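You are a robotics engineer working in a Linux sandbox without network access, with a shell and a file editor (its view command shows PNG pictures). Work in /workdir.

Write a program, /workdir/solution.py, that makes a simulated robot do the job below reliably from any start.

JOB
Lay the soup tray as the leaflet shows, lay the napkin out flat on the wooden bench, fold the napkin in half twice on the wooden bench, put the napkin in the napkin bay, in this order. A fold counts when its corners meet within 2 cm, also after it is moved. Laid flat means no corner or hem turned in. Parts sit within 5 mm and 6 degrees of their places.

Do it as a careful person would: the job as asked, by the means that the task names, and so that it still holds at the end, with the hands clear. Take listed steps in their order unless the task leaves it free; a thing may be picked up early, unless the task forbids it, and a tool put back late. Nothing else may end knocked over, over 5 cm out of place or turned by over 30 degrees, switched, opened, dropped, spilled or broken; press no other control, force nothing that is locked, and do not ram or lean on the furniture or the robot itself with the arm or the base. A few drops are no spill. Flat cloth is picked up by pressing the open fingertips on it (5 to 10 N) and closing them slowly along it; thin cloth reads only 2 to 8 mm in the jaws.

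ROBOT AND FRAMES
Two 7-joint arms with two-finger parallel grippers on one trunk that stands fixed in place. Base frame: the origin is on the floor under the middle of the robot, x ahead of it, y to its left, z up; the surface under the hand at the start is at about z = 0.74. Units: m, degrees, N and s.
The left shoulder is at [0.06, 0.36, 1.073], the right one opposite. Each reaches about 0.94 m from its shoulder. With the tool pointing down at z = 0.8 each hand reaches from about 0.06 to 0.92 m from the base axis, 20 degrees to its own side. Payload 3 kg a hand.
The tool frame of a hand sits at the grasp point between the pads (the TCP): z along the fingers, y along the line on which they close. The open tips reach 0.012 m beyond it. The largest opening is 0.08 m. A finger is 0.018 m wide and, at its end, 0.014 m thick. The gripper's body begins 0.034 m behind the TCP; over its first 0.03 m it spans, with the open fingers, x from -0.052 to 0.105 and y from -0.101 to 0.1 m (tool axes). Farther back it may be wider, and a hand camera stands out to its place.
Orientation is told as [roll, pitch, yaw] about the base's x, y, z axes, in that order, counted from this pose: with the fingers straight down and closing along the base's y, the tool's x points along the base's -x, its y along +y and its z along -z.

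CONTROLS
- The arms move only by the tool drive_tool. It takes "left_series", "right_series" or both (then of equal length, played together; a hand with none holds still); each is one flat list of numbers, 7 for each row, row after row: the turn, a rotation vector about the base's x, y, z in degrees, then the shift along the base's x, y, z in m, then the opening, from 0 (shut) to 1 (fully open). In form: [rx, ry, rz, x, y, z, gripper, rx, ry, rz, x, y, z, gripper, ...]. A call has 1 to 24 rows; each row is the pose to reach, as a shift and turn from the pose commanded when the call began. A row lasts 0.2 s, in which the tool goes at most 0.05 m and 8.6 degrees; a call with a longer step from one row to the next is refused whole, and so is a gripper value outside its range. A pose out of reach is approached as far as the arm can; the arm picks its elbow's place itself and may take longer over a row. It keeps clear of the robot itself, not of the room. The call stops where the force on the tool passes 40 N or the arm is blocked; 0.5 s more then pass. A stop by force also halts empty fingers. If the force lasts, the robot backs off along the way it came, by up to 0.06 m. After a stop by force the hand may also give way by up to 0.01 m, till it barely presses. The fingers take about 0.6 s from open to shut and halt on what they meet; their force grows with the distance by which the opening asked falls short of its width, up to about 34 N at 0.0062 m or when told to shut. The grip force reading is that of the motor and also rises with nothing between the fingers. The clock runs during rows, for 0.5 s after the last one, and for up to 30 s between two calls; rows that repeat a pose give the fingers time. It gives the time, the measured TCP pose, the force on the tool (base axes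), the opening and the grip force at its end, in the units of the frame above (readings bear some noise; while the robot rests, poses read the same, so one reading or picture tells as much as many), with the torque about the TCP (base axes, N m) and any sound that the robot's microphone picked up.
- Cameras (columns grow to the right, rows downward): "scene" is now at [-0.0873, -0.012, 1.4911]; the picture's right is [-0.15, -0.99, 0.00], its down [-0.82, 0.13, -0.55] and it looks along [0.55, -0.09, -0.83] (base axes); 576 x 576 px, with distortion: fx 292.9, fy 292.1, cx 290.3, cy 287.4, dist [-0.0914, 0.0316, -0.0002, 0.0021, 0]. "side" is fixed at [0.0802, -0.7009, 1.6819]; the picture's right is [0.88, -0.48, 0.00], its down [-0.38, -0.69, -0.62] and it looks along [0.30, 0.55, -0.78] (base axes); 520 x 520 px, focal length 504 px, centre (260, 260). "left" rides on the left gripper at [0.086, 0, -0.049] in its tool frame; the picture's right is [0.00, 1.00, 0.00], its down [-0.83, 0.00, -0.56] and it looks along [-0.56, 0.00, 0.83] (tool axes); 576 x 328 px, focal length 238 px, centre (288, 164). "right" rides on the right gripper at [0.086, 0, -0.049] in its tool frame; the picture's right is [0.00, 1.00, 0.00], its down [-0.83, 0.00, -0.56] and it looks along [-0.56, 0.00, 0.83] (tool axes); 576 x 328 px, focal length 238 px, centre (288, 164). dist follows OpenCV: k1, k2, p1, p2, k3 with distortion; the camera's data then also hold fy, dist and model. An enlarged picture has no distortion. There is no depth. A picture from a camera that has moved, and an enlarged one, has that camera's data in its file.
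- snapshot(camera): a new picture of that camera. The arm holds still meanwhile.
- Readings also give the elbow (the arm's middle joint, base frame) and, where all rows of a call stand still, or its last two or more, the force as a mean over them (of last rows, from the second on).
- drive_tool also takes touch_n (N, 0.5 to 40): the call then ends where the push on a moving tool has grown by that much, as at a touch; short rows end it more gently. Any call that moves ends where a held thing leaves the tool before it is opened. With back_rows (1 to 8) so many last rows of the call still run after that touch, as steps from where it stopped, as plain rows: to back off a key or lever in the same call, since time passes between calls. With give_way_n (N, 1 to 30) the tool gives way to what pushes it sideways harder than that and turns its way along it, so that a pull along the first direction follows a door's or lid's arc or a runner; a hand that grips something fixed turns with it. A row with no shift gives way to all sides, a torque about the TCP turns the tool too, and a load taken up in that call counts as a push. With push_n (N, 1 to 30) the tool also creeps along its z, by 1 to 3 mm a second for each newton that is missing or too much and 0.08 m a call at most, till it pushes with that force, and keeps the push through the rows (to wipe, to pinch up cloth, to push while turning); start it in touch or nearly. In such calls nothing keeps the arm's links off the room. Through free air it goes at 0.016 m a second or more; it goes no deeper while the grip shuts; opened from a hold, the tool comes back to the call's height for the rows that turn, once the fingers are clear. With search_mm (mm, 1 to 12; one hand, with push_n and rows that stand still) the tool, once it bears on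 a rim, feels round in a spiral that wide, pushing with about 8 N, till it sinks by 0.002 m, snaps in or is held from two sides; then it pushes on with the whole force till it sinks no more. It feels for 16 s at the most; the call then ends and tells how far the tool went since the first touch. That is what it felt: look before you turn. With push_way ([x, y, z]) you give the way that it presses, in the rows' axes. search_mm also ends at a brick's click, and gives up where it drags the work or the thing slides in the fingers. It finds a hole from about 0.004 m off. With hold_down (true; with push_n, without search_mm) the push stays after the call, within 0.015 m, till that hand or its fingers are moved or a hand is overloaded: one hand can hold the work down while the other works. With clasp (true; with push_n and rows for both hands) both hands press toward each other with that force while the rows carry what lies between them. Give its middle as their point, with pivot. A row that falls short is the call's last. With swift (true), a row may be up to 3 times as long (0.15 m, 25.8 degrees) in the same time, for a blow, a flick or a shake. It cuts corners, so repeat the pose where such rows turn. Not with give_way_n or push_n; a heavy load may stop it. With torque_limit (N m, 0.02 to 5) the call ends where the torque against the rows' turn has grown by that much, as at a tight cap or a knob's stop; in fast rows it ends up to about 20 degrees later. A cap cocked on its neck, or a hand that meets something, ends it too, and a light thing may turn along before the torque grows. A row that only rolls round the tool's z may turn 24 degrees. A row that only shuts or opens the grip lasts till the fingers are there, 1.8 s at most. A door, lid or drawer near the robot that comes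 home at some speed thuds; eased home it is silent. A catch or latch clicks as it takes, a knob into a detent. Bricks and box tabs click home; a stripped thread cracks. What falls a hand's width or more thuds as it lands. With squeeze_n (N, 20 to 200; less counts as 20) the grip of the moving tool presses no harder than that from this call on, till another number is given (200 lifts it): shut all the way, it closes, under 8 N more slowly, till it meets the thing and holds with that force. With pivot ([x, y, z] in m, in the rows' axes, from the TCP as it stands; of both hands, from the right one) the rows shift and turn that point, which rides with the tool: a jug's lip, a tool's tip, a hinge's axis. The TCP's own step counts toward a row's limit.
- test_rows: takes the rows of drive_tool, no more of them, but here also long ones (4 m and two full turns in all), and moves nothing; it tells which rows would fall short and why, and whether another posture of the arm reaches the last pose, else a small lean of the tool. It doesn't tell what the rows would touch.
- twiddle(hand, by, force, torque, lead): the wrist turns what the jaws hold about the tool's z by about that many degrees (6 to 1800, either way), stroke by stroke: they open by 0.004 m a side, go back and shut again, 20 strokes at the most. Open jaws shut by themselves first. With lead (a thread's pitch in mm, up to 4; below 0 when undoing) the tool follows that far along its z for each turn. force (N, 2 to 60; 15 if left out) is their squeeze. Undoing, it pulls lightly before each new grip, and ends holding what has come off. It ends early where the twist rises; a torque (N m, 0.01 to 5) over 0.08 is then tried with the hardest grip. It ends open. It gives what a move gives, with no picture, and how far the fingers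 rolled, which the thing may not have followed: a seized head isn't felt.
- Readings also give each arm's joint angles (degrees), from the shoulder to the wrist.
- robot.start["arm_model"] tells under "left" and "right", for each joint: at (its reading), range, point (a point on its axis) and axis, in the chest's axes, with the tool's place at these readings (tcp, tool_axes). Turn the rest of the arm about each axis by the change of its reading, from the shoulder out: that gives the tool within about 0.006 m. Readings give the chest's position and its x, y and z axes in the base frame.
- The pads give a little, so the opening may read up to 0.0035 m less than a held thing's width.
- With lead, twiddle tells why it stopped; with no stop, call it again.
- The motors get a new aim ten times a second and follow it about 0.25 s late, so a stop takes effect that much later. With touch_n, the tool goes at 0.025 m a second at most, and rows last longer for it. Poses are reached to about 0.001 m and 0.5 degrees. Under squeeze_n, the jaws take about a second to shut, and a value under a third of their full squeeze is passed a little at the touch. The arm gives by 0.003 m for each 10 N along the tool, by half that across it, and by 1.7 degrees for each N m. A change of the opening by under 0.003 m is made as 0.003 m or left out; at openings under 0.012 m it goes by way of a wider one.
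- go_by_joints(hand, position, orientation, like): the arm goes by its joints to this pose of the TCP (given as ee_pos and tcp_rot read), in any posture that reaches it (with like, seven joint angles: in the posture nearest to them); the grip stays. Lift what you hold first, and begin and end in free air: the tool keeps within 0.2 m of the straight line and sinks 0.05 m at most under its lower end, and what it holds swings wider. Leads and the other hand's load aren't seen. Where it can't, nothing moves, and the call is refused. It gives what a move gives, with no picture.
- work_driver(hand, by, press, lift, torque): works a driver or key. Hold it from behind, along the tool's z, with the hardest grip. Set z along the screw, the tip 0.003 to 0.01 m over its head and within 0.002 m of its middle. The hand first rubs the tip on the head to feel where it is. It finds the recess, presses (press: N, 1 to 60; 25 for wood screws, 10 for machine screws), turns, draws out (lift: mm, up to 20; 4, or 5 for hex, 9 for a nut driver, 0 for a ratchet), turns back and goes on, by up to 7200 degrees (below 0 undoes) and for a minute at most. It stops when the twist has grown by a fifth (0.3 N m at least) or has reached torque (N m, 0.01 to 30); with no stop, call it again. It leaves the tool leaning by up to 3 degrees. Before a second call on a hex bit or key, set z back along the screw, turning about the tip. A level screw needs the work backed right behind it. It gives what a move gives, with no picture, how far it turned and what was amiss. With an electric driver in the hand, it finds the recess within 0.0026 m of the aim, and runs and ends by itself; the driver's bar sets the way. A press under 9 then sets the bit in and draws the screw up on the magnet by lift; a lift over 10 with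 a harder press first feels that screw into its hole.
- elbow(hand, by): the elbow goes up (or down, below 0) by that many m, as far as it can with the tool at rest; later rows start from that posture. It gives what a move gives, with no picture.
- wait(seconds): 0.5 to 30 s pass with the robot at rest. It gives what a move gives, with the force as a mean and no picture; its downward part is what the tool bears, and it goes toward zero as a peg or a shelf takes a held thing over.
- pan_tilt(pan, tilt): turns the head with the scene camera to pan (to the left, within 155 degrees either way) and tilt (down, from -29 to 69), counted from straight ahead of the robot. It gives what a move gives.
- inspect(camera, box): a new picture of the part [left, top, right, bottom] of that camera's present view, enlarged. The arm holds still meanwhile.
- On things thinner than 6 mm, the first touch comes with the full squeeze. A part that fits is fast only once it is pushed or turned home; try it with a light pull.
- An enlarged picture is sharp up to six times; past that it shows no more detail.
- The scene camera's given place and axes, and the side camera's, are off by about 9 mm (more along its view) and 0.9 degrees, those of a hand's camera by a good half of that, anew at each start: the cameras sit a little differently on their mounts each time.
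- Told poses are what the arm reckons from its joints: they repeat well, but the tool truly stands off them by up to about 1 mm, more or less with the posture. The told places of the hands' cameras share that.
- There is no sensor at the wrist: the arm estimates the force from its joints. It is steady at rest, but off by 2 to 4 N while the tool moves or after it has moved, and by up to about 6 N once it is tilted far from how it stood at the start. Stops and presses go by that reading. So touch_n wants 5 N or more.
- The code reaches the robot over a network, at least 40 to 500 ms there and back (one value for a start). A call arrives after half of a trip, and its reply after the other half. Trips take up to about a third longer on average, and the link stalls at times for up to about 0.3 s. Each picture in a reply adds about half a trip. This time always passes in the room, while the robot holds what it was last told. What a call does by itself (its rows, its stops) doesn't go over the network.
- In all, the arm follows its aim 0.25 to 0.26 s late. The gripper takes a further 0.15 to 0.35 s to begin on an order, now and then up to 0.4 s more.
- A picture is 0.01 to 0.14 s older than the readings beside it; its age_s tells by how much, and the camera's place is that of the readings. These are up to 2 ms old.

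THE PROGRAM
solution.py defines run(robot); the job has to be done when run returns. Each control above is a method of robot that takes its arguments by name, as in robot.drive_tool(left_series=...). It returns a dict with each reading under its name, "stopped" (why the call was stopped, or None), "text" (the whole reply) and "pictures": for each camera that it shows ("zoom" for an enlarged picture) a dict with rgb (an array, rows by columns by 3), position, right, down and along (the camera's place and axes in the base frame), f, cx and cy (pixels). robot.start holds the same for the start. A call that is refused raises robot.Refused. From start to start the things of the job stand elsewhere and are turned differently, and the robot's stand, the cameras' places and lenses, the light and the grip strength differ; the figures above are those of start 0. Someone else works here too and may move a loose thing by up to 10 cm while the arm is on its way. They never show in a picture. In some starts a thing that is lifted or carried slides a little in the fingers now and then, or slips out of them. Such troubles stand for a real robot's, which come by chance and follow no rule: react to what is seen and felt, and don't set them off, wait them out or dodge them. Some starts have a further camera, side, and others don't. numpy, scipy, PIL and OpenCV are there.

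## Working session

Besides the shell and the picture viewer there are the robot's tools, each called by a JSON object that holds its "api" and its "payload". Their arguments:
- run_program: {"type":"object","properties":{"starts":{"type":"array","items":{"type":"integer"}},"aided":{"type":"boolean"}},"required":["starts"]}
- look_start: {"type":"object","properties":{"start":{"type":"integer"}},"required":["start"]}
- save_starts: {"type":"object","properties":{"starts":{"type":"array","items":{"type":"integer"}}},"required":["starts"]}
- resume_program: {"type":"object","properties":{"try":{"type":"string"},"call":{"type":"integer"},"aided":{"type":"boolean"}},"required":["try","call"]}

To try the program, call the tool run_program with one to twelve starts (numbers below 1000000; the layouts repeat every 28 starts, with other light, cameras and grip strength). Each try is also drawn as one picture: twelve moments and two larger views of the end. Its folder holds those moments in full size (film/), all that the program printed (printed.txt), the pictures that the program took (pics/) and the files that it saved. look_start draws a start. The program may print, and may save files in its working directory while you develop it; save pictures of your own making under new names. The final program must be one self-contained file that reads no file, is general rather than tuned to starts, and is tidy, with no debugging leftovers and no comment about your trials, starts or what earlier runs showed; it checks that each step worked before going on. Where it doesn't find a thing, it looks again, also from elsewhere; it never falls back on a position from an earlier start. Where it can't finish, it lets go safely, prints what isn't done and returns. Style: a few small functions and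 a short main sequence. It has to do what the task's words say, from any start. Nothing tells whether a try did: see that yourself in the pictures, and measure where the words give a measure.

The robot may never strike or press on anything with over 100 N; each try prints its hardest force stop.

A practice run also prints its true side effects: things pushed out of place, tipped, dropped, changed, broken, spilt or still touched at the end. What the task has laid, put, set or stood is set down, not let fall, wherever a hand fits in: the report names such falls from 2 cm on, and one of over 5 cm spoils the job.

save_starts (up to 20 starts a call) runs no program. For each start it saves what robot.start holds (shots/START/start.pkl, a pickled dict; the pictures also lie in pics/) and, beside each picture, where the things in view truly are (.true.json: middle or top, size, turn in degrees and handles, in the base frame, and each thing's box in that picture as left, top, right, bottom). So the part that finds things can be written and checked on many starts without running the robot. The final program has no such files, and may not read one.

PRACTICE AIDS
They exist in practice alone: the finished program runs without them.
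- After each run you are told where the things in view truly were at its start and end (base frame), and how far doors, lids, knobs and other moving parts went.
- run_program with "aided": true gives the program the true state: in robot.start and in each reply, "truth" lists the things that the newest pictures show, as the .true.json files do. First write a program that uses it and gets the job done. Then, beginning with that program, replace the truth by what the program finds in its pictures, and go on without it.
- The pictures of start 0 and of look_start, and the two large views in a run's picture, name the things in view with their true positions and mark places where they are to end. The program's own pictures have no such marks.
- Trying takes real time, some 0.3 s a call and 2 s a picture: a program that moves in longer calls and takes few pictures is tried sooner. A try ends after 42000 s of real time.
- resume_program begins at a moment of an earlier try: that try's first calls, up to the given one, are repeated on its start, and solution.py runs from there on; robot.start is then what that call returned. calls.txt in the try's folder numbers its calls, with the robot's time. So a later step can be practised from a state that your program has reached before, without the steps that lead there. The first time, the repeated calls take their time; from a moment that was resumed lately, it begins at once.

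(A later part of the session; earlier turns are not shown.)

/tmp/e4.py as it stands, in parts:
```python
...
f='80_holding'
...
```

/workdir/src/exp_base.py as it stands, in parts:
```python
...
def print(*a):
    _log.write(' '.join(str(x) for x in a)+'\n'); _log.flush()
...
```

{"api": "run_program", "payload": {"starts": [32,33,40,41,49,67,77,78,114,119,48,116], "aided": true}}

```text
start 32: the program crashed; ended at 1060 s after 682 calls; force stops 0; side effects: none; picture: runs/117_start32/film.png
truly, at the start (base frame, m): soup tray middle [0.407, -0.07, 0.751], turned -90.0 degrees; straw bowl stand middle [0.328, -0.379, 0.762], turned -90.0 degrees; clay soup bowl middle [0.306, -0.55, 0.781], turned -68.0 degrees; soup bowl lid middle [0.443, -0.463, 0.771], turned -90.0 degrees; sauce dish middle [0.556, -0.407, 0.767], turned 140.0 degrees; sauce dish middle [0.575, -0.515, 0.767], turned -90.0 degrees; sauce dish middle [0.447, -0.589, 0.757], turned -46.0 degrees; cork coaster middle [0.434, -0.359, 0.757], turned -90.0 degrees; red clay tumbler middle [0.669, -0.376, 0.776], turned 114.0 degrees; salt shaker middle [0.671, -0.511, 0.769], turned -133.0 degrees; napkin middle [0.813, 0.384, 0.757], its own corners [[0.787, 0.36, 0.741], [0.762, 0.389, 0.758], [0.758, 0.452, 0.742], [0.905, 0.324, 0.741]], 28% lying open; wooden bench top [0.63, -0.1, 0.74], turned -90.0 degrees; napkin bay top [0.361, -0.008, 0.746], turned -90.0 degrees; tray leaflet middle [0.732, -0.098, 0.873], turned -91.0 degrees; table ware board middle [0.44, -0.445, 0.745], turned -90.0 degrees; yellow t-shirt middle [0.769, -0.635, 0.775], its own corners (two of the hem, then the upper outer ends) [[0.689, -0.63, 0.742], [0.764, -0.612, 0.741], [0.786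, -0.733, 0.741], [0.709, -0.562, 0.743]], the middle of its top edge [0.861, -0.687, 0.742], 17% lying open
truly, at the end (base frame, m): soup tray middle [0.407, -0.07, 0.751], turned -90.0 degrees; straw bowl stand middle [0.328, -0.379, 0.762], turned -90.0 degrees; clay soup bowl middle [0.306, -0.55, 0.781], turned -68.0 degrees; soup bowl lid middle [0.443, -0.463, 0.771], turned -90.0 degrees; sauce dish middle [0.556, -0.407, 0.767], turned 140.0 degrees; sauce dish middle [0.575, -0.515, 0.767], turned -90.0 degrees; sauce dish middle [0.447, -0.589, 0.757], turned -46.0 degrees; cork coaster middle [0.434, -0.359, 0.757], turned -90.0 degrees; red clay tumbler middle [0.669, -0.376, 0.776], turned 114.0 degrees; salt shaker middle [0.671, -0.511, 0.769], turned -133.0 degrees; napkin middle [0.595, 0.472, 0.745], its own corners [[0.527, 0.542, 0.75], [0.509, 0.538, 0.741], [0.549, 0.54, 0.741], [0.604, 0.478, 0.743]], 27% lying open; wooden bench top [0.63, -0.1, 0.74], turned -90.0 degrees; napkin bay top [0.361, -0.008, 0.746], turned -90.0 degrees; table ware board middle [0.44, -0.445, 0.745], turned -90.0 degrees; yellow t-shirt middle [0.769, -0.635, 0.775], its own corners (two of the hem, then the upper outer ends) [[0.689, -0.63, 0.742], [0.764, -0.612, 0.741], [0.786, -0.733, 0.741], [0.709, -0.562, 0.743]], the middle of its top edge [0.861, -0.687, 0.742], 17% lying open
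Traceback (most recent call last):
  File "solution.py", line 2412, in run
    raise SystemError('practice only')
SystemError: practice only

start 33: the program crashed; ended at 1086 s after 528 calls; force stops 0; side effects: none; picture: runs/117_start33/film.png
truly, at the start (base frame, m): soup tray middle [0.422, -0.096, 0.751], turned -95.0 degrees; straw bowl stand middle [0.294, -0.4, 0.762], turned 126.0 degrees; clay soup bowl middle [0.288, -0.564, 0.781], turned -72.0 degrees; soup bowl lid middle [0.443, -0.463, 0.771], turned -90.0 degrees; sauce dish middle [0.658, -0.497, 0.757], turned -161.0 degrees; sauce dish middle [0.572, -0.581, 0.762], turned 173.0 degrees; sauce dish middle [0.392, -0.589, 0.763], turned 172.0 degrees; cork coaster middle [0.459, -0.348, 0.757], turned 71.0 degrees; red clay tumbler middle [0.584, -0.498, 0.786], turned -1.0 degrees; salt shaker middle [0.671, -0.373, 0.769], turned 136.0 degrees; napkin middle [0.798, 0.344, 0.754], its own corners [[0.763, 0.317, 0.741], [0.714, 0.378, 0.742], [0.771, 0.426, 0.744], [0.888, 0.259, 0.741]], 34% lying open; wooden bench top [0.63, -0.1, 0.74], turned -90.0 degrees; napkin bay top [0.381, -0.03, 0.746], turned -95.0 degrees; tray leaflet middle [0.706, -0.007, 0.873], turned -91.0 degrees; table ware board middle [0.44, -0.445, 0.745], turned -90.0 degrees
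truly, at the end (base frame, m): soup tray middle [0.422, -0.096, 0.751], turned -95.0 degrees; straw bowl stand middle [0.294, -0.4, 0.762], turned 126.0 degrees; clay soup bowl middle [0.288, -0.564, 0.781], turned -72.0 degrees; soup bowl lid middle [0.443, -0.463, 0.771], turned -90.0 degrees; sauce dish middle [0.658, -0.497, 0.757], turned -161.0 degrees; sauce dish middle [0.572, -0.581, 0.762], turned 173.0 degrees; sauce dish middle [0.392, -0.589, 0.763], turned 172.0 degrees; cork coaster middle [0.459, -0.348, 0.757], turned 71.0 degrees; red clay tumbler middle [0.584, -0.498, 0.786], turned -1.0 degrees; salt shaker middle [0.671, -0.373, 0.769], turned 136.0 degrees; napkin middle [0.577, 0.381, 0.743], its own corners [[0.647, 0.306, 0.742], [0.648, 0.312, 0.742], [0.651, 0.312, 0.747], [0.642, 0.304, 0.741]], 27% lying open; wooden bench top [0.63, -0.1, 0.74], turned -90.0 degrees; napkin bay top [0.381, -0.03, 0.746], turned -95.0 degrees; table ware board middle [0.44, -0.445, 0.745], turned -90.0 degrees; tray leaflet middle [0.738, -0.003, 0.873], turned -98.0 degrees; yellow t-shirt middle [0.769, -0.635, 0.775], its own corners (two of the hem, then the upper outer ends) [[0.689, -0.63, 0.742], [0.764, -0.612, 0.741], [0.786, -0.733, 0.741], [0.709, -0.562, 0.743]], the middle of its top edge [0.861, -0.687, 0.742], 17% lying open
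Traceback (most recent call last):
  File "solution.py", line 2412, in run
    raise SystemError('practice only')
SystemError: practice only

start 40: the program crashed; ended at 1053 s after 624 calls; force stops 0; side effects: none; picture: runs/117_start40/film.png
truly, at the start (base frame, m): soup tray middle [0.433, -0.073, 0.751], turned 5.0 degrees; straw bowl stand middle [0.305, -0.374, 0.762], turned 52.0 degrees; clay soup bowl middle [0.305, -0.55, 0.781], turned 17.0 degrees; soup bowl lid middle [0.443, -0.463, 0.771], turned -90.0 degrees; sauce dish middle [0.602, -0.441, 0.767], turned 36.0 degrees; sauce dish middle [0.547, -0.539, 0.767], turned 5.0 degrees; sauce dish middle [0.464, -0.588, 0.757], turned 120.0 degrees; cork coaster middle [0.425, -0.344, 0.757], turned 43.0 degrees; red clay tumbler middle [0.518, -0.359, 0.786], turned -90.0 degrees; salt shaker middle [0.647, -0.364, 0.756], turned 85.0 degrees; napkin middle [0.851, 0.368, 0.756], its own corners [[0.838, 0.332, 0.741], [0.773, 0.366, 0.748], [0.772, 0.422, 0.743], [0.939, 0.353, 0.741]], 27% lying open; wooden bench top [0.63, -0.1, 0.74], turned -90.0 degrees; napkin bay top [0.375, -0.125, 0.746], turned 5.0 degrees; tray leaflet middle [0.768, -0.048, 0.873], turned -81.0 degrees; table ware board middle [0.44, -0.445, 0.745], turned -90.0 degrees
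truly, at the end (base frame, m): soup tray middle [0.433, -0.073, 0.751], turned 5.0 degrees; straw bowl stand middle [0.305, -0.374, 0.762], turned 52.0 degrees; clay soup bowl middle [0.305, -0.55, 0.781], turned 17.0 degrees; soup bowl lid middle [0.443, -0.463, 0.771], turned -90.0 degrees; sauce dish middle [0.602, -0.441, 0.767], turned 36.0 degrees; sauce dish middle [0.547, -0.539, 0.767], turned 5.0 degrees; sauce dish middle [0.464, -0.588, 0.757], turned 120.0 degrees; cork coaster middle [0.425, -0.344, 0.757], turned 43.0 degrees; red clay tumbler middle [0.518, -0.359, 0.786], turned -90.0 degrees; salt shaker middle [0.647, -0.364, 0.756], turned 85.0 degrees; napkin middle [0.608, 0.445, 0.753], its own corners [[0.52, 0.433, 0.741], [0.627, 0.55, 0.742], [0.627, 0.557, 0.741], [0.575, 0.466, 0.741]], 22% lying open; wooden bench top [0.63, -0.1, 0.74], turned -90.0 degrees; napkin bay top [0.375, -0.125, 0.746], turned 5.0 degrees; table ware board middle [0.44, -0.445, 0.745], turned -90.0 degrees; yellow t-shirt middle [0.769, -0.635, 0.775], its own corners (two of the hem, then the upper outer ends) [[0.689, -0.63, 0.742], [0.764, -0.612, 0.741], [0.786, -0.733, 0.741], [0.709, -0.562, 0.743]], the middle of its top edge [0.861, -0.687, 0.742], 17% lying open
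Traceback (most recent call last):
  File "solution.py", line 2412, in run
    raise SystemError('practice only')
SystemError: practice only

start 41: the program crashed; ended at 872 s after 447 calls; force stops 0; side effects: none; picture: runs/117_start41/film.png
truly, at the start (base frame, m): soup tray middle [0.462, -0.021, 0.751], turned 87.0 degrees; straw bowl stand middle [0.328, -0.379, 0.762], turned -90.0 degrees; clay soup bowl middle [0.283, -0.579, 0.778], turned 178.0 degrees; soup bowl lid middle [0.443, -0.463, 0.771], turned -90.0 degrees; sauce dish middle [0.681, -0.464, 0.757], turned 21.0 degrees; sauce dish middle [0.541, -0.559, 0.767], turned 68.0 degrees; sauce dish middle [0.413, -0.584, 0.762], turned -105.0 degrees; cork coaster middle [0.434, -0.359, 0.757], turned -90.0 degrees; red clay tumbler middle [0.518, -0.359, 0.786], turned -90.0 degrees; salt shaker middle [0.65, -0.393, 0.757], turned 80.0 degrees; napkin middle [0.815, 0.35, 0.755], its own corners [[0.795, 0.305, 0.741], [0.73, 0.351, 0.741], [0.773, 0.383, 0.772], [0.936, 0.319, 0.742]], 33% lying open; wooden bench top [0.63, -0.1, 0.74], turned -90.0 degrees; napkin bay top [0.505, -0.085, 0.746], turned 87.0 degrees; tray leaflet middle [0.773, -0.178, 0.873], turned -94.0 degrees; table ware board middle [0.44, -0.445, 0.745], turned -90.0 degrees
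truly, at the end (base frame, m): soup tray middle [0.462, -0.021, 0.751], turned 87.0 degrees; straw bowl stand middle [0.328, -0.379, 0.762], turned -90.0 degrees; clay soup bowl middle [0.283, -0.579, 0.778], turned 178.0 degrees; soup bowl lid middle [0.443, -0.463, 0.771], turned -90.0 degrees; sauce dish middle [0.681, -0.464, 0.757], turned 21.0 degrees; sauce dish middle [0.541, -0.559, 0.767], turned 68.0 degrees; sauce dish middle [0.413, -0.584, 0.762], turned -105.0 degrees; cork coaster middle [0.434, -0.359, 0.757], turned -90.0 degrees; red clay tumbler middle [0.518, -0.359, 0.786], turned -90.0 degrees; salt shaker middle [0.65, -0.393, 0.757], turned 80.0 degrees; napkin middle [0.485, 0.391, 0.742], its own corners [[0.627, 0.534, 0.741], [0.619, 0.26, 0.741], [0.339, 0.237, 0.742], [0.337, 0.541, 0.741]], 94% lying open; wooden bench top [0.63, -0.1, 0.74], turned -90.0 degrees; napkin bay top [0.505, -0.085, 0.746], turned 87.0 degrees; table ware board middle [0.44, -0.445, 0.745], turned -90.0 degrees; tray leaflet middle [0.773, -0.178, 0.873], turned -94.0 degrees
388 s: Trying again, because the napkin could not be carried.
Traceback (most recent call last):
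  File "solution.py", line 2412, in run
    raise SystemError('practice only')
SystemError: practice only

start 49: the program crashed; ended at 935 s after 469 calls; force stops 0; side effects: none; picture: runs/117_start49/film.png
truly, at the start (base frame, m): soup tray middle [0.446, -0.054, 0.751], turned 100.0 degrees; straw bowl stand middle [0.318, -0.383, 0.762], turned -88.0 degrees; clay soup bowl middle [0.327, -0.51, 0.781], turned -88.0 degrees; soup bowl lid middle [0.436, -0.462, 0.771], turned -88.0 degrees; sauce dish middle [0.654, -0.365, 0.757], turned -71.0 degrees; sauce dish middle [0.57, -0.509, 0.767], turned -88.0 degrees; sauce dish middle [0.458, -0.587, 0.757], turned 119.0 degrees; cork coaster middle [0.423, -0.359, 0.757], turned -88.0 degrees; red clay tumbler middle [0.507, -0.355, 0.786], turned -88.0 degrees; salt shaker middle [0.572, -0.349, 0.779], turned -88.0 degrees; napkin middle [0.81, 0.37, 0.757], its own corners [[0.773, 0.35, 0.741], [0.748, 0.423, 0.741], [0.787, 0.449, 0.743], [0.861, 0.271, 0.741]], 29% lying open; wooden bench top [0.63, -0.1, 0.74], turned -90.0 degrees; napkin bay top [0.503, -0.107, 0.746], turned 100.0 degrees; tray leaflet middle [0.783, -0.066, 0.873], turned -100.0 degrees; table ware board middle [0.433, -0.444, 0.745], turned -88.0 degrees
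truly, at the end (base frame, m): soup tray middle [0.446, -0.054, 0.751], turned 100.0 degrees; straw bowl stand middle [0.318, -0.383, 0.762], turned -88.0 degrees; clay soup bowl middle [0.327, -0.51, 0.781], turned -88.0 degrees; soup bowl lid middle [0.436, -0.462, 0.771], turned -88.0 degrees; sauce dish middle [0.654, -0.365, 0.757], turned -71.0 degrees; sauce dish middle [0.57, -0.509, 0.767], turned -88.0 degrees; sauce dish middle [0.458, -0.587, 0.757], turned 119.0 degrees; cork coaster middle [0.423, -0.359, 0.757], turned -88.0 degrees; red clay tumbler middle [0.507, -0.355, 0.786], turned -88.0 degrees; salt shaker middle [0.572, -0.349, 0.779], turned -88.0 degrees; napkin middle [0.567, 0.374, 0.743], its own corners [[0.634, 0.295, 0.741], [0.583, 0.367, 0.743], [0.641, 0.3, 0.745], [0.636, 0.296, 0.744]], 27% lying open; wooden bench top [0.63, -0.1, 0.74], turned -90.0 degrees; napkin bay top [0.503, -0.107, 0.746], turned 100.0 degrees; table ware board middle [0.433, -0.444, 0.745], turned -88.0 degrees; yellow t-shirt middle [0.769, -0.635, 0.775], its own corners (two of the hem, then the upper outer ends) [[0.689, -0.63, 0.742], [0.764, -0.612, 0.741], [0.786, -0.733, 0.741], [0.709, -0.562, 0.743]], the middle of its top edge [0.861, -0.687, 0.742], 17% lying open
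Traceback (most recent call last):
  File "solution.py", line 2412, in run
    raise SystemError('practice only')
SystemError: practice only

start 67: the program crashed; ended at 877 s after 424 calls; force stops 0; side effects: none; picture: runs/117_start67/film.png
truly, at the start (base frame, m): soup tray middle [0.439, 0.071, 0.751], turned -75.0 degrees; straw bowl stand middle [0.305, -0.295, 0.762], turned -86.0 degrees; clay soup bowl middle [0.296, -0.448, 0.781], turned -156.0 degrees; soup bowl lid middle [0.425, -0.371, 0.771], turned -86.0 degrees; sauce dish middle [0.566, -0.275, 0.767], turned 21.0 degrees; sauce dish middle [0.56, -0.414, 0.767], turned -86.0 degrees; sauce dish middle [0.553, -0.487, 0.757], turned 91.0 degrees; cork coaster middle [0.409, -0.268, 0.757], turned -86.0 degrees; red clay tumbler middle [0.489, -0.255, 0.786], turned 1.0 degrees; salt shaker middle [0.648, -0.347, 0.769], turned -42.0 degrees; napkin middle [0.774, 0.465, 0.754], its own corners [[0.736, 0.44, 0.741], [0.691, 0.497, 0.753], [0.79, 0.608, 0.741], [0.866, 0.377, 0.741]], 37% lying open; wooden bench top [0.63, 0.0, 0.74], turned -90.0 degrees; napkin bay top [0.377, 0.119, 0.746], turned -75.0 degrees; tray leaflet middle [0.778, 0.004, 0.873], turned -88.0 degrees; table ware board middle [0.421, -0.354, 0.745], turned -86.0 degrees
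truly, at the end (base frame, m): soup tray middle [0.439, 0.071, 0.751], turned -75.0 degrees; straw bowl stand middle [0.305, -0.295, 0.762], turned -86.0 degrees; clay soup bowl middle [0.296, -0.448, 0.781], turned -156.0 degrees; soup bowl lid middle [0.425, -0.371, 0.771], turned -86.0 degrees; sauce dish middle [0.566, -0.275, 0.767], turned 21.0 degrees; sauce dish middle [0.56, -0.414, 0.767], turned -86.0 degrees; sauce dish middle [0.553, -0.487, 0.757], turned 91.0 degrees; cork coaster middle [0.409, -0.268, 0.757], turned -86.0 degrees; red clay tumbler middle [0.489, -0.255, 0.786], turned 1.0 degrees; salt shaker middle [0.648, -0.347, 0.769], turned -42.0 degrees; napkin middle [0.451, 0.436, 0.751], its own corners [[0.415, 0.259, 0.742], [0.345, 0.425, 0.752], [0.487, 0.604, 0.768], [0.415, 0.376, 0.747]], 40% lying open; wooden bench top [0.63, 0.0, 0.74], turned -90.0 degrees; napkin bay top [0.377, 0.119, 0.746], turned -75.0 degrees; table ware board middle [0.421, -0.354, 0.745], turned -86.0 degrees
81 s: Trying again, because the fingers missed the napkin.
152 s: Trying again, because the fingers missed the napkin.
Traceback (most recent call last):
  File "solution.py", line 2412, in run
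    raise SystemError('practice only')
SystemError: practice only

start 77: the program crashed; ended at 861 s after 472 calls; force stops 0; side effects: none; picture: runs/117_start77/film.png
truly, at the start (base frame, m): soup tray middle [0.446, -0.054, 0.751], turned 100.0 degrees; straw bowl stand middle [0.318, -0.383, 0.762], turned -88.0 degrees; clay soup bowl middle [0.327, -0.51, 0.781], turned -88.0 degrees; soup bowl lid middle [0.436, -0.462, 0.771], turned -88.0 degrees; sauce dish middle [0.654, -0.365, 0.757], turned -71.0 degrees; sauce dish middle [0.57, -0.509, 0.767], turned -88.0 degrees; sauce dish middle [0.458, -0.587, 0.757], turned 119.0 degrees; cork coaster middle [0.423, -0.359, 0.757], turned -88.0 degrees; red clay tumbler middle [0.507, -0.355, 0.786], turned -88.0 degrees; salt shaker middle [0.572, -0.349, 0.779], turned -88.0 degrees; napkin middle [0.81, 0.37, 0.757], its own corners [[0.773, 0.35, 0.741], [0.748, 0.423, 0.741], [0.787, 0.449, 0.743], [0.861, 0.271, 0.741]], 29% lying open; wooden bench top [0.63, -0.1, 0.74], turned -90.0 degrees; napkin bay top [0.503, -0.107, 0.746], turned 100.0 degrees; tray leaflet middle [0.783, -0.066, 0.873], turned -100.0 degrees; table ware board middle [0.433, -0.444, 0.745], turned -88.0 degrees
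truly, at the end (base frame, m): soup tray middle [0.446, -0.054, 0.751], turned 100.0 degrees; straw bowl stand middle [0.318, -0.383, 0.762], turned -88.0 degrees; clay soup bowl middle [0.327, -0.51, 0.781], turned -88.0 degrees; soup bowl lid middle [0.436, -0.462, 0.771], turned -88.0 degrees; sauce dish middle [0.654, -0.365, 0.757], turned -71.0 degrees; sauce dish middle [0.57, -0.509, 0.767], turned -88.0 degrees; sauce dish middle [0.458, -0.587, 0.757], turned 119.0 degrees; cork coaster middle [0.423, -0.359, 0.757], turned -88.0 degrees; red clay tumbler middle [0.507, -0.355, 0.786], turned -88.0 degrees; salt shaker middle [0.572, -0.349, 0.779], turned -88.0 degrees; napkin middle [0.538, 0.363, 0.748], its own corners [[0.683, 0.408, 0.741], [0.528, 0.254, 0.741], [0.491, 0.226, 0.746], [0.669, 0.408, 0.748]], 34% lying open; wooden bench top [0.63, -0.1, 0.74], turned -90.0 degrees; napkin bay top [0.503, -0.107, 0.746], turned 100.0 degrees; table ware board middle [0.433, -0.444, 0.745], turned -88.0 degrees; tray leaflet middle [0.783, -0.066, 0.873], turned -100.0 degrees
348 s: A corner stays as it is, because the napkin's corner is turned under.
Traceback (most recent call last):
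  File "solution.py", line 2412, in run
    raise SystemError('practice only')
SystemError: practice only

start 78: the program crashed; ended at 971 s after 500 calls; force stops 0; side effects: none; picture: runs/117_start78/film.png
truly, at the start (base frame, m): soup tray middle [0.479, -0.099, 0.751], turned 107.0 degrees; straw bowl stand middle [0.378, -0.379, 0.762], turned -90.0 degrees; clay soup bowl middle [0.382, -0.507, 0.781], turned -90.0 degrees; soup bowl lid middle [0.493, -0.463, 0.771], turned -90.0 degrees; sauce dish middle [0.625, -0.425, 0.767], turned -90.0 degrees; sauce dish middle [0.615, -0.555, 0.767], turned 92.0 degrees; sauce dish middle [0.548, -0.535, 0.767], turned -90.0 degrees; cork coaster middle [0.484, -0.359, 0.757], turned -90.0 degrees; red clay tumbler middle [0.721, -0.405, 0.776], turned 157.0 degrees; salt shaker middle [0.679, -0.492, 0.769], turned 6.0 degrees; napkin middle [0.812, 0.377, 0.757], its own corners [[0.798, 0.33, 0.74], [0.737, 0.368, 0.742], [0.76, 0.524, 0.741], [0.913, 0.341, 0.741]], 33% lying open; wooden bench top [0.68, -0.1, 0.74], turned -90.0 degrees; napkin bay top [0.541, -0.145, 0.746], turned 107.0 degrees; tray leaflet middle [0.807, -0.134, 0.873], turned -96.0 degrees; table ware board middle [0.49, -0.445, 0.745], turned -90.0 degrees
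truly, at the end (base frame, m): soup tray middle [0.479, -0.099, 0.751], turned 107.0 degrees; straw bowl stand middle [0.378, -0.379, 0.762], turned -90.0 degrees; clay soup bowl middle [0.382, -0.507, 0.781], turned -90.0 degrees; soup bowl lid middle [0.493, -0.463, 0.771], turned -90.0 degrees; sauce dish middle [0.625, -0.425, 0.767], turned -90.0 degrees; sauce dish middle [0.615, -0.555, 0.767], turned 92.0 degrees; sauce dish middle [0.548, -0.535, 0.767], turned -90.0 degrees; cork coaster middle [0.484, -0.359, 0.757], turned -90.0 degrees; red clay tumbler middle [0.721, -0.405, 0.776], turned 157.0 degrees; salt shaker middle [0.679, -0.492, 0.769], turned 6.0 degrees; napkin middle [0.576, 0.482, 0.745], its own corners [[0.626, 0.56, 0.741], [0.607, 0.561, 0.741], [0.647, 0.548, 0.743], [0.644, 0.549, 0.741]], 25% lying open; wooden bench top [0.68, -0.1, 0.74], turned -90.0 degrees; napkin bay top [0.541, -0.145, 0.746], turned 107.0 degrees; table ware board middle [0.49, -0.445, 0.745], turned -90.0 degrees
Traceback (most recent call last):
  File "solution.py", line 2412, in run
    raise SystemError('practice only')
SystemError: practice only

start 114: the program crashed; ended at 1013 s after 587 calls; force stops 0; side effects: none; picture: runs/117_start114/film.png
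truly, at the start (base frame, m): soup tray middle [0.454, -0.131, 0.751], turned -90.0 degrees; straw bowl stand middle [0.387, -0.369, 0.762], turned -91.0 degrees; clay soup bowl middle [0.362, -0.5, 0.781], turned 9.0 degrees; soup bowl lid middle [0.499, -0.455, 0.771], turned -91.0 degrees; sauce dish middle [0.632, -0.421, 0.767], turned -91.0 degrees; sauce dish middle [0.598, -0.49, 0.767], turned 99.0 degrees; sauce dish middle [0.476, -0.571, 0.763], turned -171.0 degrees; cork coaster middle [0.493, -0.351, 0.757], turned -91.0 degrees; red clay tumbler middle [0.577, -0.353, 0.786], turned -91.0 degrees; salt shaker middle [0.714, -0.437, 0.769], turned 73.0 degrees; napkin middle [0.806, 0.385, 0.757], its own corners [[0.781, 0.355, 0.741], [0.749, 0.398, 0.771], [0.765, 0.471, 0.751], [0.897, 0.318, 0.741]], 29% lying open; wooden bench top [0.68, -0.1, 0.74], turned -90.0 degrees; napkin bay top [0.407, -0.069, 0.746], turned -90.0 degrees; tray leaflet middle [0.765, 0.02, 0.873], turned -96.0 degrees; table ware board middle [0.497, -0.437, 0.745], turned -91.0 degrees
truly, at the end (base frame, m): soup tray middle [0.454, -0.131, 0.751], turned -90.0 degrees; straw bowl stand middle [0.387, -0.369, 0.762], turned -91.0 degrees; clay soup bowl middle [0.362, -0.5, 0.781], turned 9.0 degrees; soup bowl lid middle [0.499, -0.455, 0.771], turned -91.0 degrees; sauce dish middle [0.632, -0.421, 0.767], turned -91.0 degrees; sauce dish middle [0.598, -0.49, 0.767], turned 99.0 degrees; sauce dish middle [0.476, -0.571, 0.763], turned -171.0 degrees; cork coaster middle [0.493, -0.351, 0.757], turned -91.0 degrees; red clay tumbler middle [0.577, -0.353, 0.786], turned -91.0 degrees; salt shaker middle [0.714, -0.437, 0.769], turned 73.0 degrees; napkin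 middle [0.585, 0.469, 0.746], its own corners [[0.636, 0.557, 0.742], [0.645, 0.544, 0.742], [0.643, 0.542, 0.743], [0.634, 0.561, 0.741]], 25% lying open; wooden bench top [0.68, -0.1, 0.74], turned -90.0 degrees; napkin bay top [0.407, -0.069, 0.746], turned -90.0 degrees; table ware board middle [0.497, -0.437, 0.745], turned -91.0 degrees
Traceback (most recent call last):
  File "solution.py", line 2412, in run
    raise SystemError('practice only')
SystemError: practice only

start 119: the program crashed; ended at 1047 s after 676 calls; force stops 0; side effects: none; picture: runs/117_start119/film.png
truly, at the start (base frame, m): soup tray middle [0.43, -0.229, 0.751], turned 174.0 degrees; straw bowl stand middle [0.281, -0.474, 0.762], turned -120.0 degrees; clay soup bowl middle [0.307, -0.649, 0.781], turned 22.0 degrees; soup bowl lid middle [0.443, -0.563, 0.771], turned -90.0 degrees; sauce dish middle [0.636, -0.483, 0.757], turned 121.0 degrees; sauce dish middle [0.575, -0.615, 0.767], turned -90.0 degrees; sauce dish middle [0.498, -0.635, 0.767], turned -90.0 degrees; cork coaster middle [0.407, -0.458, 0.757], turned 45.0 degrees; red clay tumbler middle [0.518, -0.459, 0.786], turned -90.0 degrees; salt shaker middle [0.671, -0.554, 0.769], turned 79.0 degrees; napkin middle [0.759, 0.253, 0.754], its own corners [[0.721, 0.243, 0.741], [0.693, 0.318, 0.745], [0.721, 0.322, 0.746], [0.822, 0.145, 0.741]], 29% lying open; wooden bench top [0.63, -0.2, 0.74], turned -90.0 degrees; napkin bay top [0.497, -0.188, 0.746], turned 174.0 degrees; tray leaflet middle [0.753, -0.102, 0.873], turned -92.0 degrees; table ware board middle [0.44, -0.545, 0.745], turned -90.0 degrees
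truly, at the end (base frame, m): soup tray middle [0.43, -0.229, 0.751], turned 174.0 degrees; straw bowl stand middle [0.281, -0.474, 0.762], turned -120.0 degrees; clay soup bowl middle [0.307, -0.649, 0.781], turned 22.0 degrees; soup bowl lid middle [0.443, -0.563, 0.771], turned -90.0 degrees; sauce dish middle [0.636, -0.483, 0.757], turned 121.0 degrees; sauce dish middle [0.575, -0.615, 0.767], turned -90.0 degrees; sauce dish middle [0.498, -0.635, 0.767], turned -90.0 degrees; cork coaster middle [0.407, -0.458, 0.757], turned 45.0 degrees; red clay tumbler middle [0.518, -0.459, 0.786], turned -90.0 degrees; salt shaker middle [0.671, -0.554, 0.769], turned 79.0 degrees; napkin middle [0.567, 0.38, 0.745], its own corners [[0.635, 0.445, 0.743], [0.631, 0.47, 0.744], [0.629, 0.474, 0.741], [0.628, 0.443, 0.746]], 27% lying open; wooden bench top [0.63, -0.2, 0.74], turned -90.0 degrees; napkin bay top [0.497, -0.188, 0.746], turned 174.0 degrees; table ware board middle [0.44, -0.545, 0.745], turned -90.0 degrees
Traceback (most recent call last):
  File "solution.py", line 2412, in run
    raise SystemError('practice only')
SystemError: practice only

start 48: the program crashed; ended at 902 s after 446 calls; force stops 0; side effects: none; picture: runs/117_start48/film.png
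truly, at the start (base frame, m): soup tray middle [0.401, -0.097, 0.751], turned -90.0 degrees; straw bowl stand middle [0.328, -0.379, 0.762], turned -90.0 degrees; clay soup bowl middle [0.295, -0.545, 0.781], turned 60.0 degrees; soup bowl lid middle [0.443, -0.463, 0.771], turned -90.0 degrees; sauce dish middle [0.621, -0.424, 0.762], turned 4.0 degrees; sauce dish middle [0.575, -0.515, 0.767], turned -90.0 degrees; sauce dish middle [0.561, -0.589, 0.757], turned -17.0 degrees; cork coaster middle [0.434, -0.359, 0.757], turned -90.0 degrees; red clay tumbler middle [0.517, -0.347, 0.786], turned -97.0 degrees; salt shaker middle [0.633, -0.359, 0.769], turned 24.0 degrees; napkin middle [0.793, 0.403, 0.756], its own corners [[0.775, 0.363, 0.74], [0.707, 0.397, 0.743], [0.737, 0.427, 0.757], [0.905, 0.36, 0.741]], 31% lying open; wooden bench top [0.63, -0.1, 0.74], turned -90.0 degrees; napkin bay top [0.354, -0.035, 0.746], turned -90.0 degrees; tray leaflet middle [0.768, -0.072, 0.873], turned -85.0 degrees; table ware board middle [0.44, -0.445, 0.745], turned -90.0 degrees; yellow t-shirt middle [0.769, -0.635, 0.775], its own corners (two of the hem, then the upper outer ends) [[0.689, -0.63, 0.742], [0.764, -0.612, 0.741], [0.786, -0.733, 0.741], [0.709, -0.562, 0.743]], the middle of its top edge [0.861, -0.687, 0.742], 17% lying open
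truly, at the end (base frame, m): soup tray middle [0.401, -0.097, 0.751], turned -90.0 degrees; straw bowl stand middle [0.328, -0.379, 0.762], turned -90.0 degrees; clay soup bowl middle [0.295, -0.545, 0.781], turned 60.0 degrees; soup bowl lid middle [0.443, -0.463, 0.771], turned -90.0 degrees; sauce dish middle [0.621, -0.424, 0.762], turned 4.0 degrees; sauce dish middle [0.575, -0.515, 0.767], turned -90.0 degrees; sauce dish middle [0.561, -0.589, 0.757], turned -17.0 degrees; cork coaster middle [0.434, -0.359, 0.757], turned -90.0 degrees; red clay tumbler middle [0.517, -0.347, 0.786], turned -97.0 degrees; salt shaker middle [0.633, -0.359, 0.769], turned 24.0 degrees; napkin middle [0.522, 0.324, 0.742], its own corners [[0.527, 0.122, 0.741], [0.7, 0.357, 0.756], [0.59, 0.459, 0.743], [0.41, 0.227, 0.747]], 76% lying open; wooden bench top [0.63, -0.1, 0.74], turned -90.0 degrees; napkin bay top [0.354, -0.035, 0.746], turned -90.0 degrees; table ware board middle [0.44, -0.445, 0.745], turned -90.0 degrees
131 s: Trying again, because the fingers missed the napkin.
389 s: Trying again, because the napkin could not be carried.
421 s: Trying again, because the right arm cannot get to [0.3  0.34 0.91].
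450 s: Trying again, because the right arm cannot get to [0.3  0.34 0.91].
824 s: A corner stays as it is, because the napkin's corner is turned under.
Traceback (most recent call last):
  File "solution.py", line 2412, in run
    raise SystemError('practice only')
SystemError: practice only

start 116: the program crashed; ended at 1040 s after 588 calls; force stops 0; side effects: none; picture: runs/117_start116/film.png
truly, at the start (base frame, m): soup tray middle [0.407, -0.07, 0.751], turned -90.0 degrees; straw bowl stand middle [0.328, -0.379, 0.762], turned -90.0 degrees; clay soup bowl middle [0.306, -0.55, 0.781], turned -68.0 degrees; soup bowl lid middle [0.443, -0.463, 0.771], turned -90.0 degrees; sauce dish middle [0.556, -0.407, 0.767], turned 140.0 degrees; sauce dish middle [0.575, -0.515, 0.767], turned -90.0 degrees; sauce dish middle [0.447, -0.589, 0.757], turned -46.0 degrees; cork coaster middle [0.434, -0.359, 0.757], turned -90.0 degrees; red clay tumbler middle [0.669, -0.376, 0.776], turned 114.0 degrees; salt shaker middle [0.671, -0.511, 0.769], turned -133.0 degrees; napkin middle [0.813, 0.383, 0.757], its own corners [[0.787, 0.36, 0.741], [0.762, 0.388, 0.758], [0.759, 0.452, 0.742], [0.905, 0.324, 0.741]], 28% lying open; wooden bench top [0.63, -0.1, 0.74], turned -90.0 degrees; napkin bay top [0.361, -0.008, 0.746], turned -90.0 degrees; tray leaflet middle [0.731, -0.099, 0.873], turned -91.0 degrees; table ware board middle [0.44, -0.445, 0.745], turned -90.0 degrees
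truly, at the end (base frame, m): soup tray middle [0.407, -0.07, 0.751], turned -90.0 degrees; straw bowl stand middle [0.328, -0.379, 0.762], turned -90.0 degrees; clay soup bowl middle [0.306, -0.55, 0.781], turned -68.0 degrees; soup bowl lid middle [0.443, -0.463, 0.771], turned -90.0 degrees; sauce dish middle [0.556, -0.407, 0.767], turned 140.0 degrees; sauce dish middle [0.575, -0.515, 0.767], turned -90.0 degrees; sauce dish middle [0.447, -0.589, 0.757], turned -46.0 degrees; cork coaster middle [0.434, -0.359, 0.757], turned -90.0 degrees; red clay tumbler middle [0.669, -0.376, 0.776], turned 114.0 degrees; salt shaker middle [0.671, -0.511, 0.769], turned -133.0 degrees; napkin middle [0.56, 0.478, 0.745], its own corners [[0.621, 0.562, 0.744], [0.629, 0.547, 0.742], [0.624, 0.545, 0.744], [0.619, 0.562, 0.741]], 25% lying open; wooden bench top [0.63, -0.1, 0.74], turned -90.0 degrees; napkin bay top [0.361, -0.008, 0.746], turned -90.0 degrees; table ware board middle [0.44, -0.445, 0.745], turned -90.0 degrees; yellow t-shirt middle [0.769, -0.635, 0.775], its own corners (two of the hem, then the upper outer ends) [[0.688, -0.63, 0.742], [0.764, -0.612, 0.741], [0.785, -0.733, 0.741], [0.708, -0.562, 0.743]], the middle of its top edge [0.861, -0.687, 0.742], 17% lying open
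444 s: Trying again, because the napkin could not be carried.
Traceback (most recent call last):
  File "solution.py", line 2412, in run
    raise SystemError('practice only')
SystemError: practice only
```

```bash
cd /workdir && cp final_115.py solution.py; for d in runs/117_start*; do echo "${d#runs/} $(grep -c 'LAB fold2' $d/log.txt) $(grep -c 'LAB transfer' $d/log.txt) $(grep -h -E 'STAGE 0|CRASH|UNFINISHED' $d/log.txt | cut -c1-30 | tr '\n' ' ')"; done
```

```text
117_start114 1 4 STAGE 0 t=569 NAP open 1.00 to 
117_start116 1 3 STAGE 0 t=290 NAP open 0.98 to STAGE 0 t=680 NAP open 1.00 to 
117_start119 1 8 STAGE 0 t=346 NAP open 1.00 to 
117_start32 1 8 STAGE 0 t=315 NAP open 1.00 to 
117_start33 1 0 STAGE 0 t=948 NAP open 1.00 to 
117_start40 1 7 STAGE 0 t=349 NAP open 1.00 to 
117_start41 0 0 UNFINISHED out of practice tim 
117_start48 0 0 UNFINISHED out of practice tim 
117_start49 0 0 STAGE 0 t=831 NAP open 1.00 to 
117_start67 0 0 STAGE 0 t=338 NAP open 0.97 to UNFINISHED out of practice tim 
117_start77 0 0 STAGE 0 t=626 NAP open 0.97 to UNFINISHED out of practice tim 
117_start78 1 4 STAGE 0 t=457 NAP open 1.00 to 
```

```bash
cd /workdir && cat > dev/t92.py <<'E'
"""lab 117: corner stack by stage, in the frame (out, side)"""
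import sys,re,glob,ast,numpy as np,itertools
np.set_printoptions(suppress=True,precision=1,linewidth=220)
def K_of(l):
    m=re.search(r'K (\[\[.*\]\])',l); return None if not m else np.array(ast.literal_eval(m[1]),float)
gap=lambda K: max(np.linalg.norm(a-b) for a,b in itertools.combinations(K,2))
def lab(run='117'):
  C=[]
  for d in sorted(glob.glob('/workdir/runs/%s_start*/log.txt'%run)):
    st={}; prev=None
    for l in open(d,errors='ignore'):
        if m:=re.match(r' sheet .*?\[(\S+) (\S+)\]',l): mid=np.array([float(m[1]),float(m[2])])*1000
        if l.startswith('  hang'): H=K_of(l)
        if l.startswith('STAGE 1'):
            S=K_of(l); sg=np.sign(S[:,0].mean()-mid[0]); left=np.argsort(-S[:,1])[:2]; right=np.argsort(-S[:,1])[2:]
            up=lambda p:(p[np.argsort(-sg*H[p,0])]); r0,r1=up(right); l0,l1=up(left); order=[r0,r1,l1,l0]
        if l.startswith('LAB edge'): st={'edge':K_of(l)[order]}
        if l.startswith('  face') and 'edge' in st: st['face']=K_of(l)[order]
        if l.startswith('  LAB landed'): st['landed']=K_of(l)[order]
        if m:=re.match(r'LAB (fold2|transfer) side (\S+)(?: aside (\S+) lift (\d))? wide (\d+) corner \[(\S+) (\S+)\] mid \[(\S+) (\S+)\]',l):
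            side=int(m[2]); o,s=((side,0),(0,-1)) if m[1]=='fold2' else ((0,1),(side,0))
            c=dict(st,run=d.split('/')[-2],kind=m[1],side=side,aside=m[3],lift=m[4],wide=int(m[5]),corner=np.array([float(m[6]),float(m[7])]),mid=np.array([float(m[8]),float(m[9])]),K=K_of(l)[order],o=np.array(o),s=np.array(s),prev=prev if m[1]!='fold2' else None); C.append(c); prev=c; st={}
        if m:=re.match(r'LABZOOM (\w+) (\d+)',l): c[m[1]]=int(m[2])
        if m:=re.match(r'  LAB (pat|firm)(\d)',l): c[m[1]]=K_of(l)[order]; c['patkind']=m[2]
  return C
def fr(K,o,s): return np.c_[(K-K[0])[1:,:2]@o,(K-K[0])[1:,:2]@s].astype(int)
if __name__=='__main__':
  for c in lab():
    o,s=c['o'],c['s']; f=lambda K:' '.join('%3d,%3d'%tuple(p) for p in fr(K,o,s)); z=lambda K:' '.join('%2d'%v for v in K[:,2]-740)
    print(c['run'][9:].ljust(3),c['kind'][:2],'%2d'%c['side'],(c['aside'] or '-    ')[2:],c['lift'] or '-','| edge g%2d'%(gap(c['edge']) if 'edge' in c else 0),'|',f(c['K']),'z',z(c['K']),'g%2d'%gap(c['K']),*(['| pat',c['patkind'],z(c['pat']),'g%2d'%gap(c['pat']),'|',z(c['firm']),'g%2d'%gap(c['firm'])] if 'firm' in c else []))
E
python dev/t92.py; grep -h TROUBLE runs/117_*/log.txt | sort | uniq -c
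```

```text
114 fo  1     - | edge g 0 |   4,  0   7,  1  10,  0 z  2  1  4  1 g10 | pat 0  2  1  3  2 g11 |  1  1  3  2 g12
114 tr  1 028 1 | edge g11 |   5,  0  -2,  5   1,  4 z  2  1  4  2 g 9 | pat 0  2  1  4  2 g 8 |  2  1  4  2 g 9
114 tr  1 045 0 | edge g11 |   6,  0  -5,  4  -3,  5 z  2  1  5  2 g12 | pat 1  2  1  5  2 g12 |  2  1  5  2 g12
114 tr  1 065 1 | edge g15 |   5, -1  -8,  4  -6,  5 z  1  1  5  3 g14 | pat 1  2  1  4  3 g14 |  2  1  4  3 g14
114 tr  1 028 0 | edge g17 |   4, -2 -15,  8 -14,  9 z  2  1  3  2 g21 | pat 0  2  1  3  2 g21 |  2  1  3  2 g21
116 fo  1     - | edge g 0 |  -5, -2  -2, -7  -1,  1 z  2  1  3  2 g 8 | pat 1  2  1  4  2 g 8 |  2  1  4  2 g 8
116 tr  1 028 0 | edge g 8 |  -2,  0  -7,  2  -4,  6 z  2  1  4  3 g 7 | pat 0  2  1  4  3 g 7 |  2  1  4  3 g 7
116 tr  1 045 1 | edge g 8 |  -1,  0 -12,  5  -9,  9 z  3  1  4  3 g13 | pat 0  3  1  4  3 g12 |  3  1  4  3 g13
116 tr  1 065 0 | edge g13 |   0, -3 -17,  3 -15,  7 z  4  1  4  2 g18 | pat 1  4  1  4  2 g18 |  4  1  4  2 g18
119 fo  1     - | edge g 0 |  -4,  8  -2, -3  -1,  5 z  3  1  6  4 g12 | pat 1  2  1  6  3 g13 |  2  1  6  3 g13
119 tr  1 045 0 | edge g19 |   1,  3  -4, -5  -2,  3 z  4  1  6  4 g10 | pat 1  4  1  6  4 g10 |  4  1  6  4 g10
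119 tr  1 065 1 | edge g16 |   3,  0  -5, -4  -3,  3 z  3  1  6  3 g10 | pat 1  3  1  6  4 g10 |  3  1  6  4 g10
119 tr  1 028 0 | edge g16 |   3, -1 -10, -1  -7,  4 z  2  1  5  2 g13 | pat 0  3  1  5  3 g14 |  3  1  5  3 g14
119 tr  1 045 1 | edge g16 |   3, -1 -16,  1 -13,  6 z  3  1  6  2 g19 | pat 0  3  1  6  2 g20 |  3  1  5  2 g20
119 tr  1 065 0 | edge g23 |   3, -3 -17,  1 -15,  5 z  2  1  6  2 g21 | pat 1  3  1  7  2 g21 |  3  1  6  2 g20
119 tr  1 028 1 | edge g24 |   3, -1 -21,  1 -16,  6 z  5  1  8  3 g25 | pat 1  4  1  6  2 g24 |  4  1  6  2 g24
119 tr  1 045 0 | edge g27 |   3,  0 -24, -1 -22,  5 z  4  1  6  3 g27 | pat 0  4  1  6  3 g28 |  4  1  6  3 g28
119 tr  1 065 1 | edge g31 |   4, -3 -26, -3 -25,  3 z  3  1  6  3 g30 | pat 0  4  1  6  3 g30 |  4  1  6  3 g31
32  fo  1     - | edge g 0 |  -5,  2   1,-10   2, -1 z  1  1 12  3 g17 | pat 0  1  1  6  3 g13 |  1  1  6  3 g14
32  tr  1 045 1 | edge g15 |   0,  0  -6, -5  -3,  3 z  2  1  4  3 g 8 | pat 0  2  1  5  3 g 8 |  2  1  5  4 g 9
32  tr  1 065 0 | edge g11 |   0,  0  -9, -3  -7,  4 z  2  1  5  3 g10 | pat 1  2  1  5  3 g10 |  2  1  5  3 g10
32  tr  1 028 1 | edge g13 |   1, -1 -16,  6 -13, 11 z  2  1  5  2 g18 | pat 1  2  1  4  2 g19 |  2  1  4  3 g19
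32  tr  1 045 0 | edge g24 |  -4,  1 -21,  9 -18, 15 z  3  1  7  4 g23 | pat 0  2  1  4  3 g22 |  2  1  5  3 g22
32  tr  1 065 1 | edge g26 |  -2,  1 -22,  8 -20, 14 z  2  1  4  2 g24 | pat 0  3  1  5  3 g25 |  3  1  5  3 g24
32  tr  1 028 0 | edge g27 |  -5, 11 -18, 21  -9, 32 z 19  5 22 19 g33 | pat 1  1  1 16 15 g33 |  1  1 12 12 g32
32  tr  1 045 1 | edge g36 |   1,  2  -8, 23   4, 25 z  9 10 27 27 g31 | pat 1  6  1  9  7 g29 |  7  1  8  7 g30
32  tr  1 065 0 | edge g29 |   3, 46 -56, 96   7, 23 z  1  1  3 23 g111 | pat 0  1  1  3 21 g112 |  1  1  3 10 g112
33  fo  1     - | edge g 0 |  -4,  2   5, -6   2, -5 z  4  1  8  3 g13 | pat 1  2  1  7  2 g12 |  2  1  7  2 g13
40  fo  1     - | edge g 0 |   0,  2   1,-10   2, -1 z  1  1  5  2 g12 | pat 0  2  1  5  2 g12 |  2  1  5  2 g13
40  tr  1 028 1 | edge g19 |   2, -1  -7, -2  -3,  3 z  3  1  4  4 g 9 | pat 1  3  1  5  4 g 9 |  3  1  5  4 g 9
40  tr  1 045 0 | edge g12 |   4,  1 -13,  0 -10,  6 z  3  1  5  4 g17 | pat 0  3  1  5  4 g17 |  3  1  5  4 g17
40  tr  1 065 1 | edge g18 |   2,  3 -17,  1 -15,  8 z  3  1  5  4 g19 | pat 0  3  1  5  4 g19 |  3  1  5  4 g20
40  tr  1 028 0 | edge g22 |   7,  3 -21,  9 -18, 15 z  3  1  5  2 g28 | pat 1  3  1  4  3 g28 |  3  1  5  3 g27
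40  tr  1 045 1 | edge g29 |   6,  3 -25,  5 -22, 11 z  4  1  5  3 g31 | pat 1  3  1  4  3 g30 |  3  1  5  3 g30
40  tr  1 065 0 | edge g31 |   5,  1 -27,  4 -25, 10 z  4  1  5  3 g32 | pat 0  4  1  5  3 g33 |  4  1  5  3 g33
40  tr  1 028 1 | edge g33 |   4,  2 -86,-51 -119,-106 z  8  1  1  1 g163 | pat 0  2  1  1  1 g163 |  2  1  1  1 g163
78  fo  1     - | edge g 0 |  -2, -2   0,  2  -1,  1 z  1  1 10  2 g10 | pat 1  1  1  5  2 g 6 |  1  1  5  2 g 7
78  tr  1 065 0 | edge g 7 |   0, -3   0,  1   1,  1 z  1  1  6  2 g 6 | pat 0  1  1  5  2 g 5 |  1  1  5  2 g 5
78  tr  1 028 1 | edge g 7 |   0, -2  -4,  1  -3,  2 z  1  1  6  1 g 7 | pat 0  1  1  5  1 g 6 |  1  1  6  1 g 6
78  tr  1 045 0 | edge g 8 |   2, -3  -6,  1  -6,  3 z  1  1  6  1 g10 | pat 1  1  1  6  1 g10 |  1  1  6  2 g 9
78  tr  1 065 1 | edge g11 |   1,-19 -11, 19 -10, 17 z  1  1  2  1 g39 | pat 1  1  1  2  1 g43 |  1  1  3  1 g42
      3 TROUBLE come apart
      3 TROUBLE the fingers missed the napkin
      3 TROUBLE the napkin could not be carried
      2 TROUBLE the napkin's corner is turned under
      2 TROUBLE the right arm cannot get to [0.3  0.34 0.91]
      4 TROUBLE the second fold is not even
```

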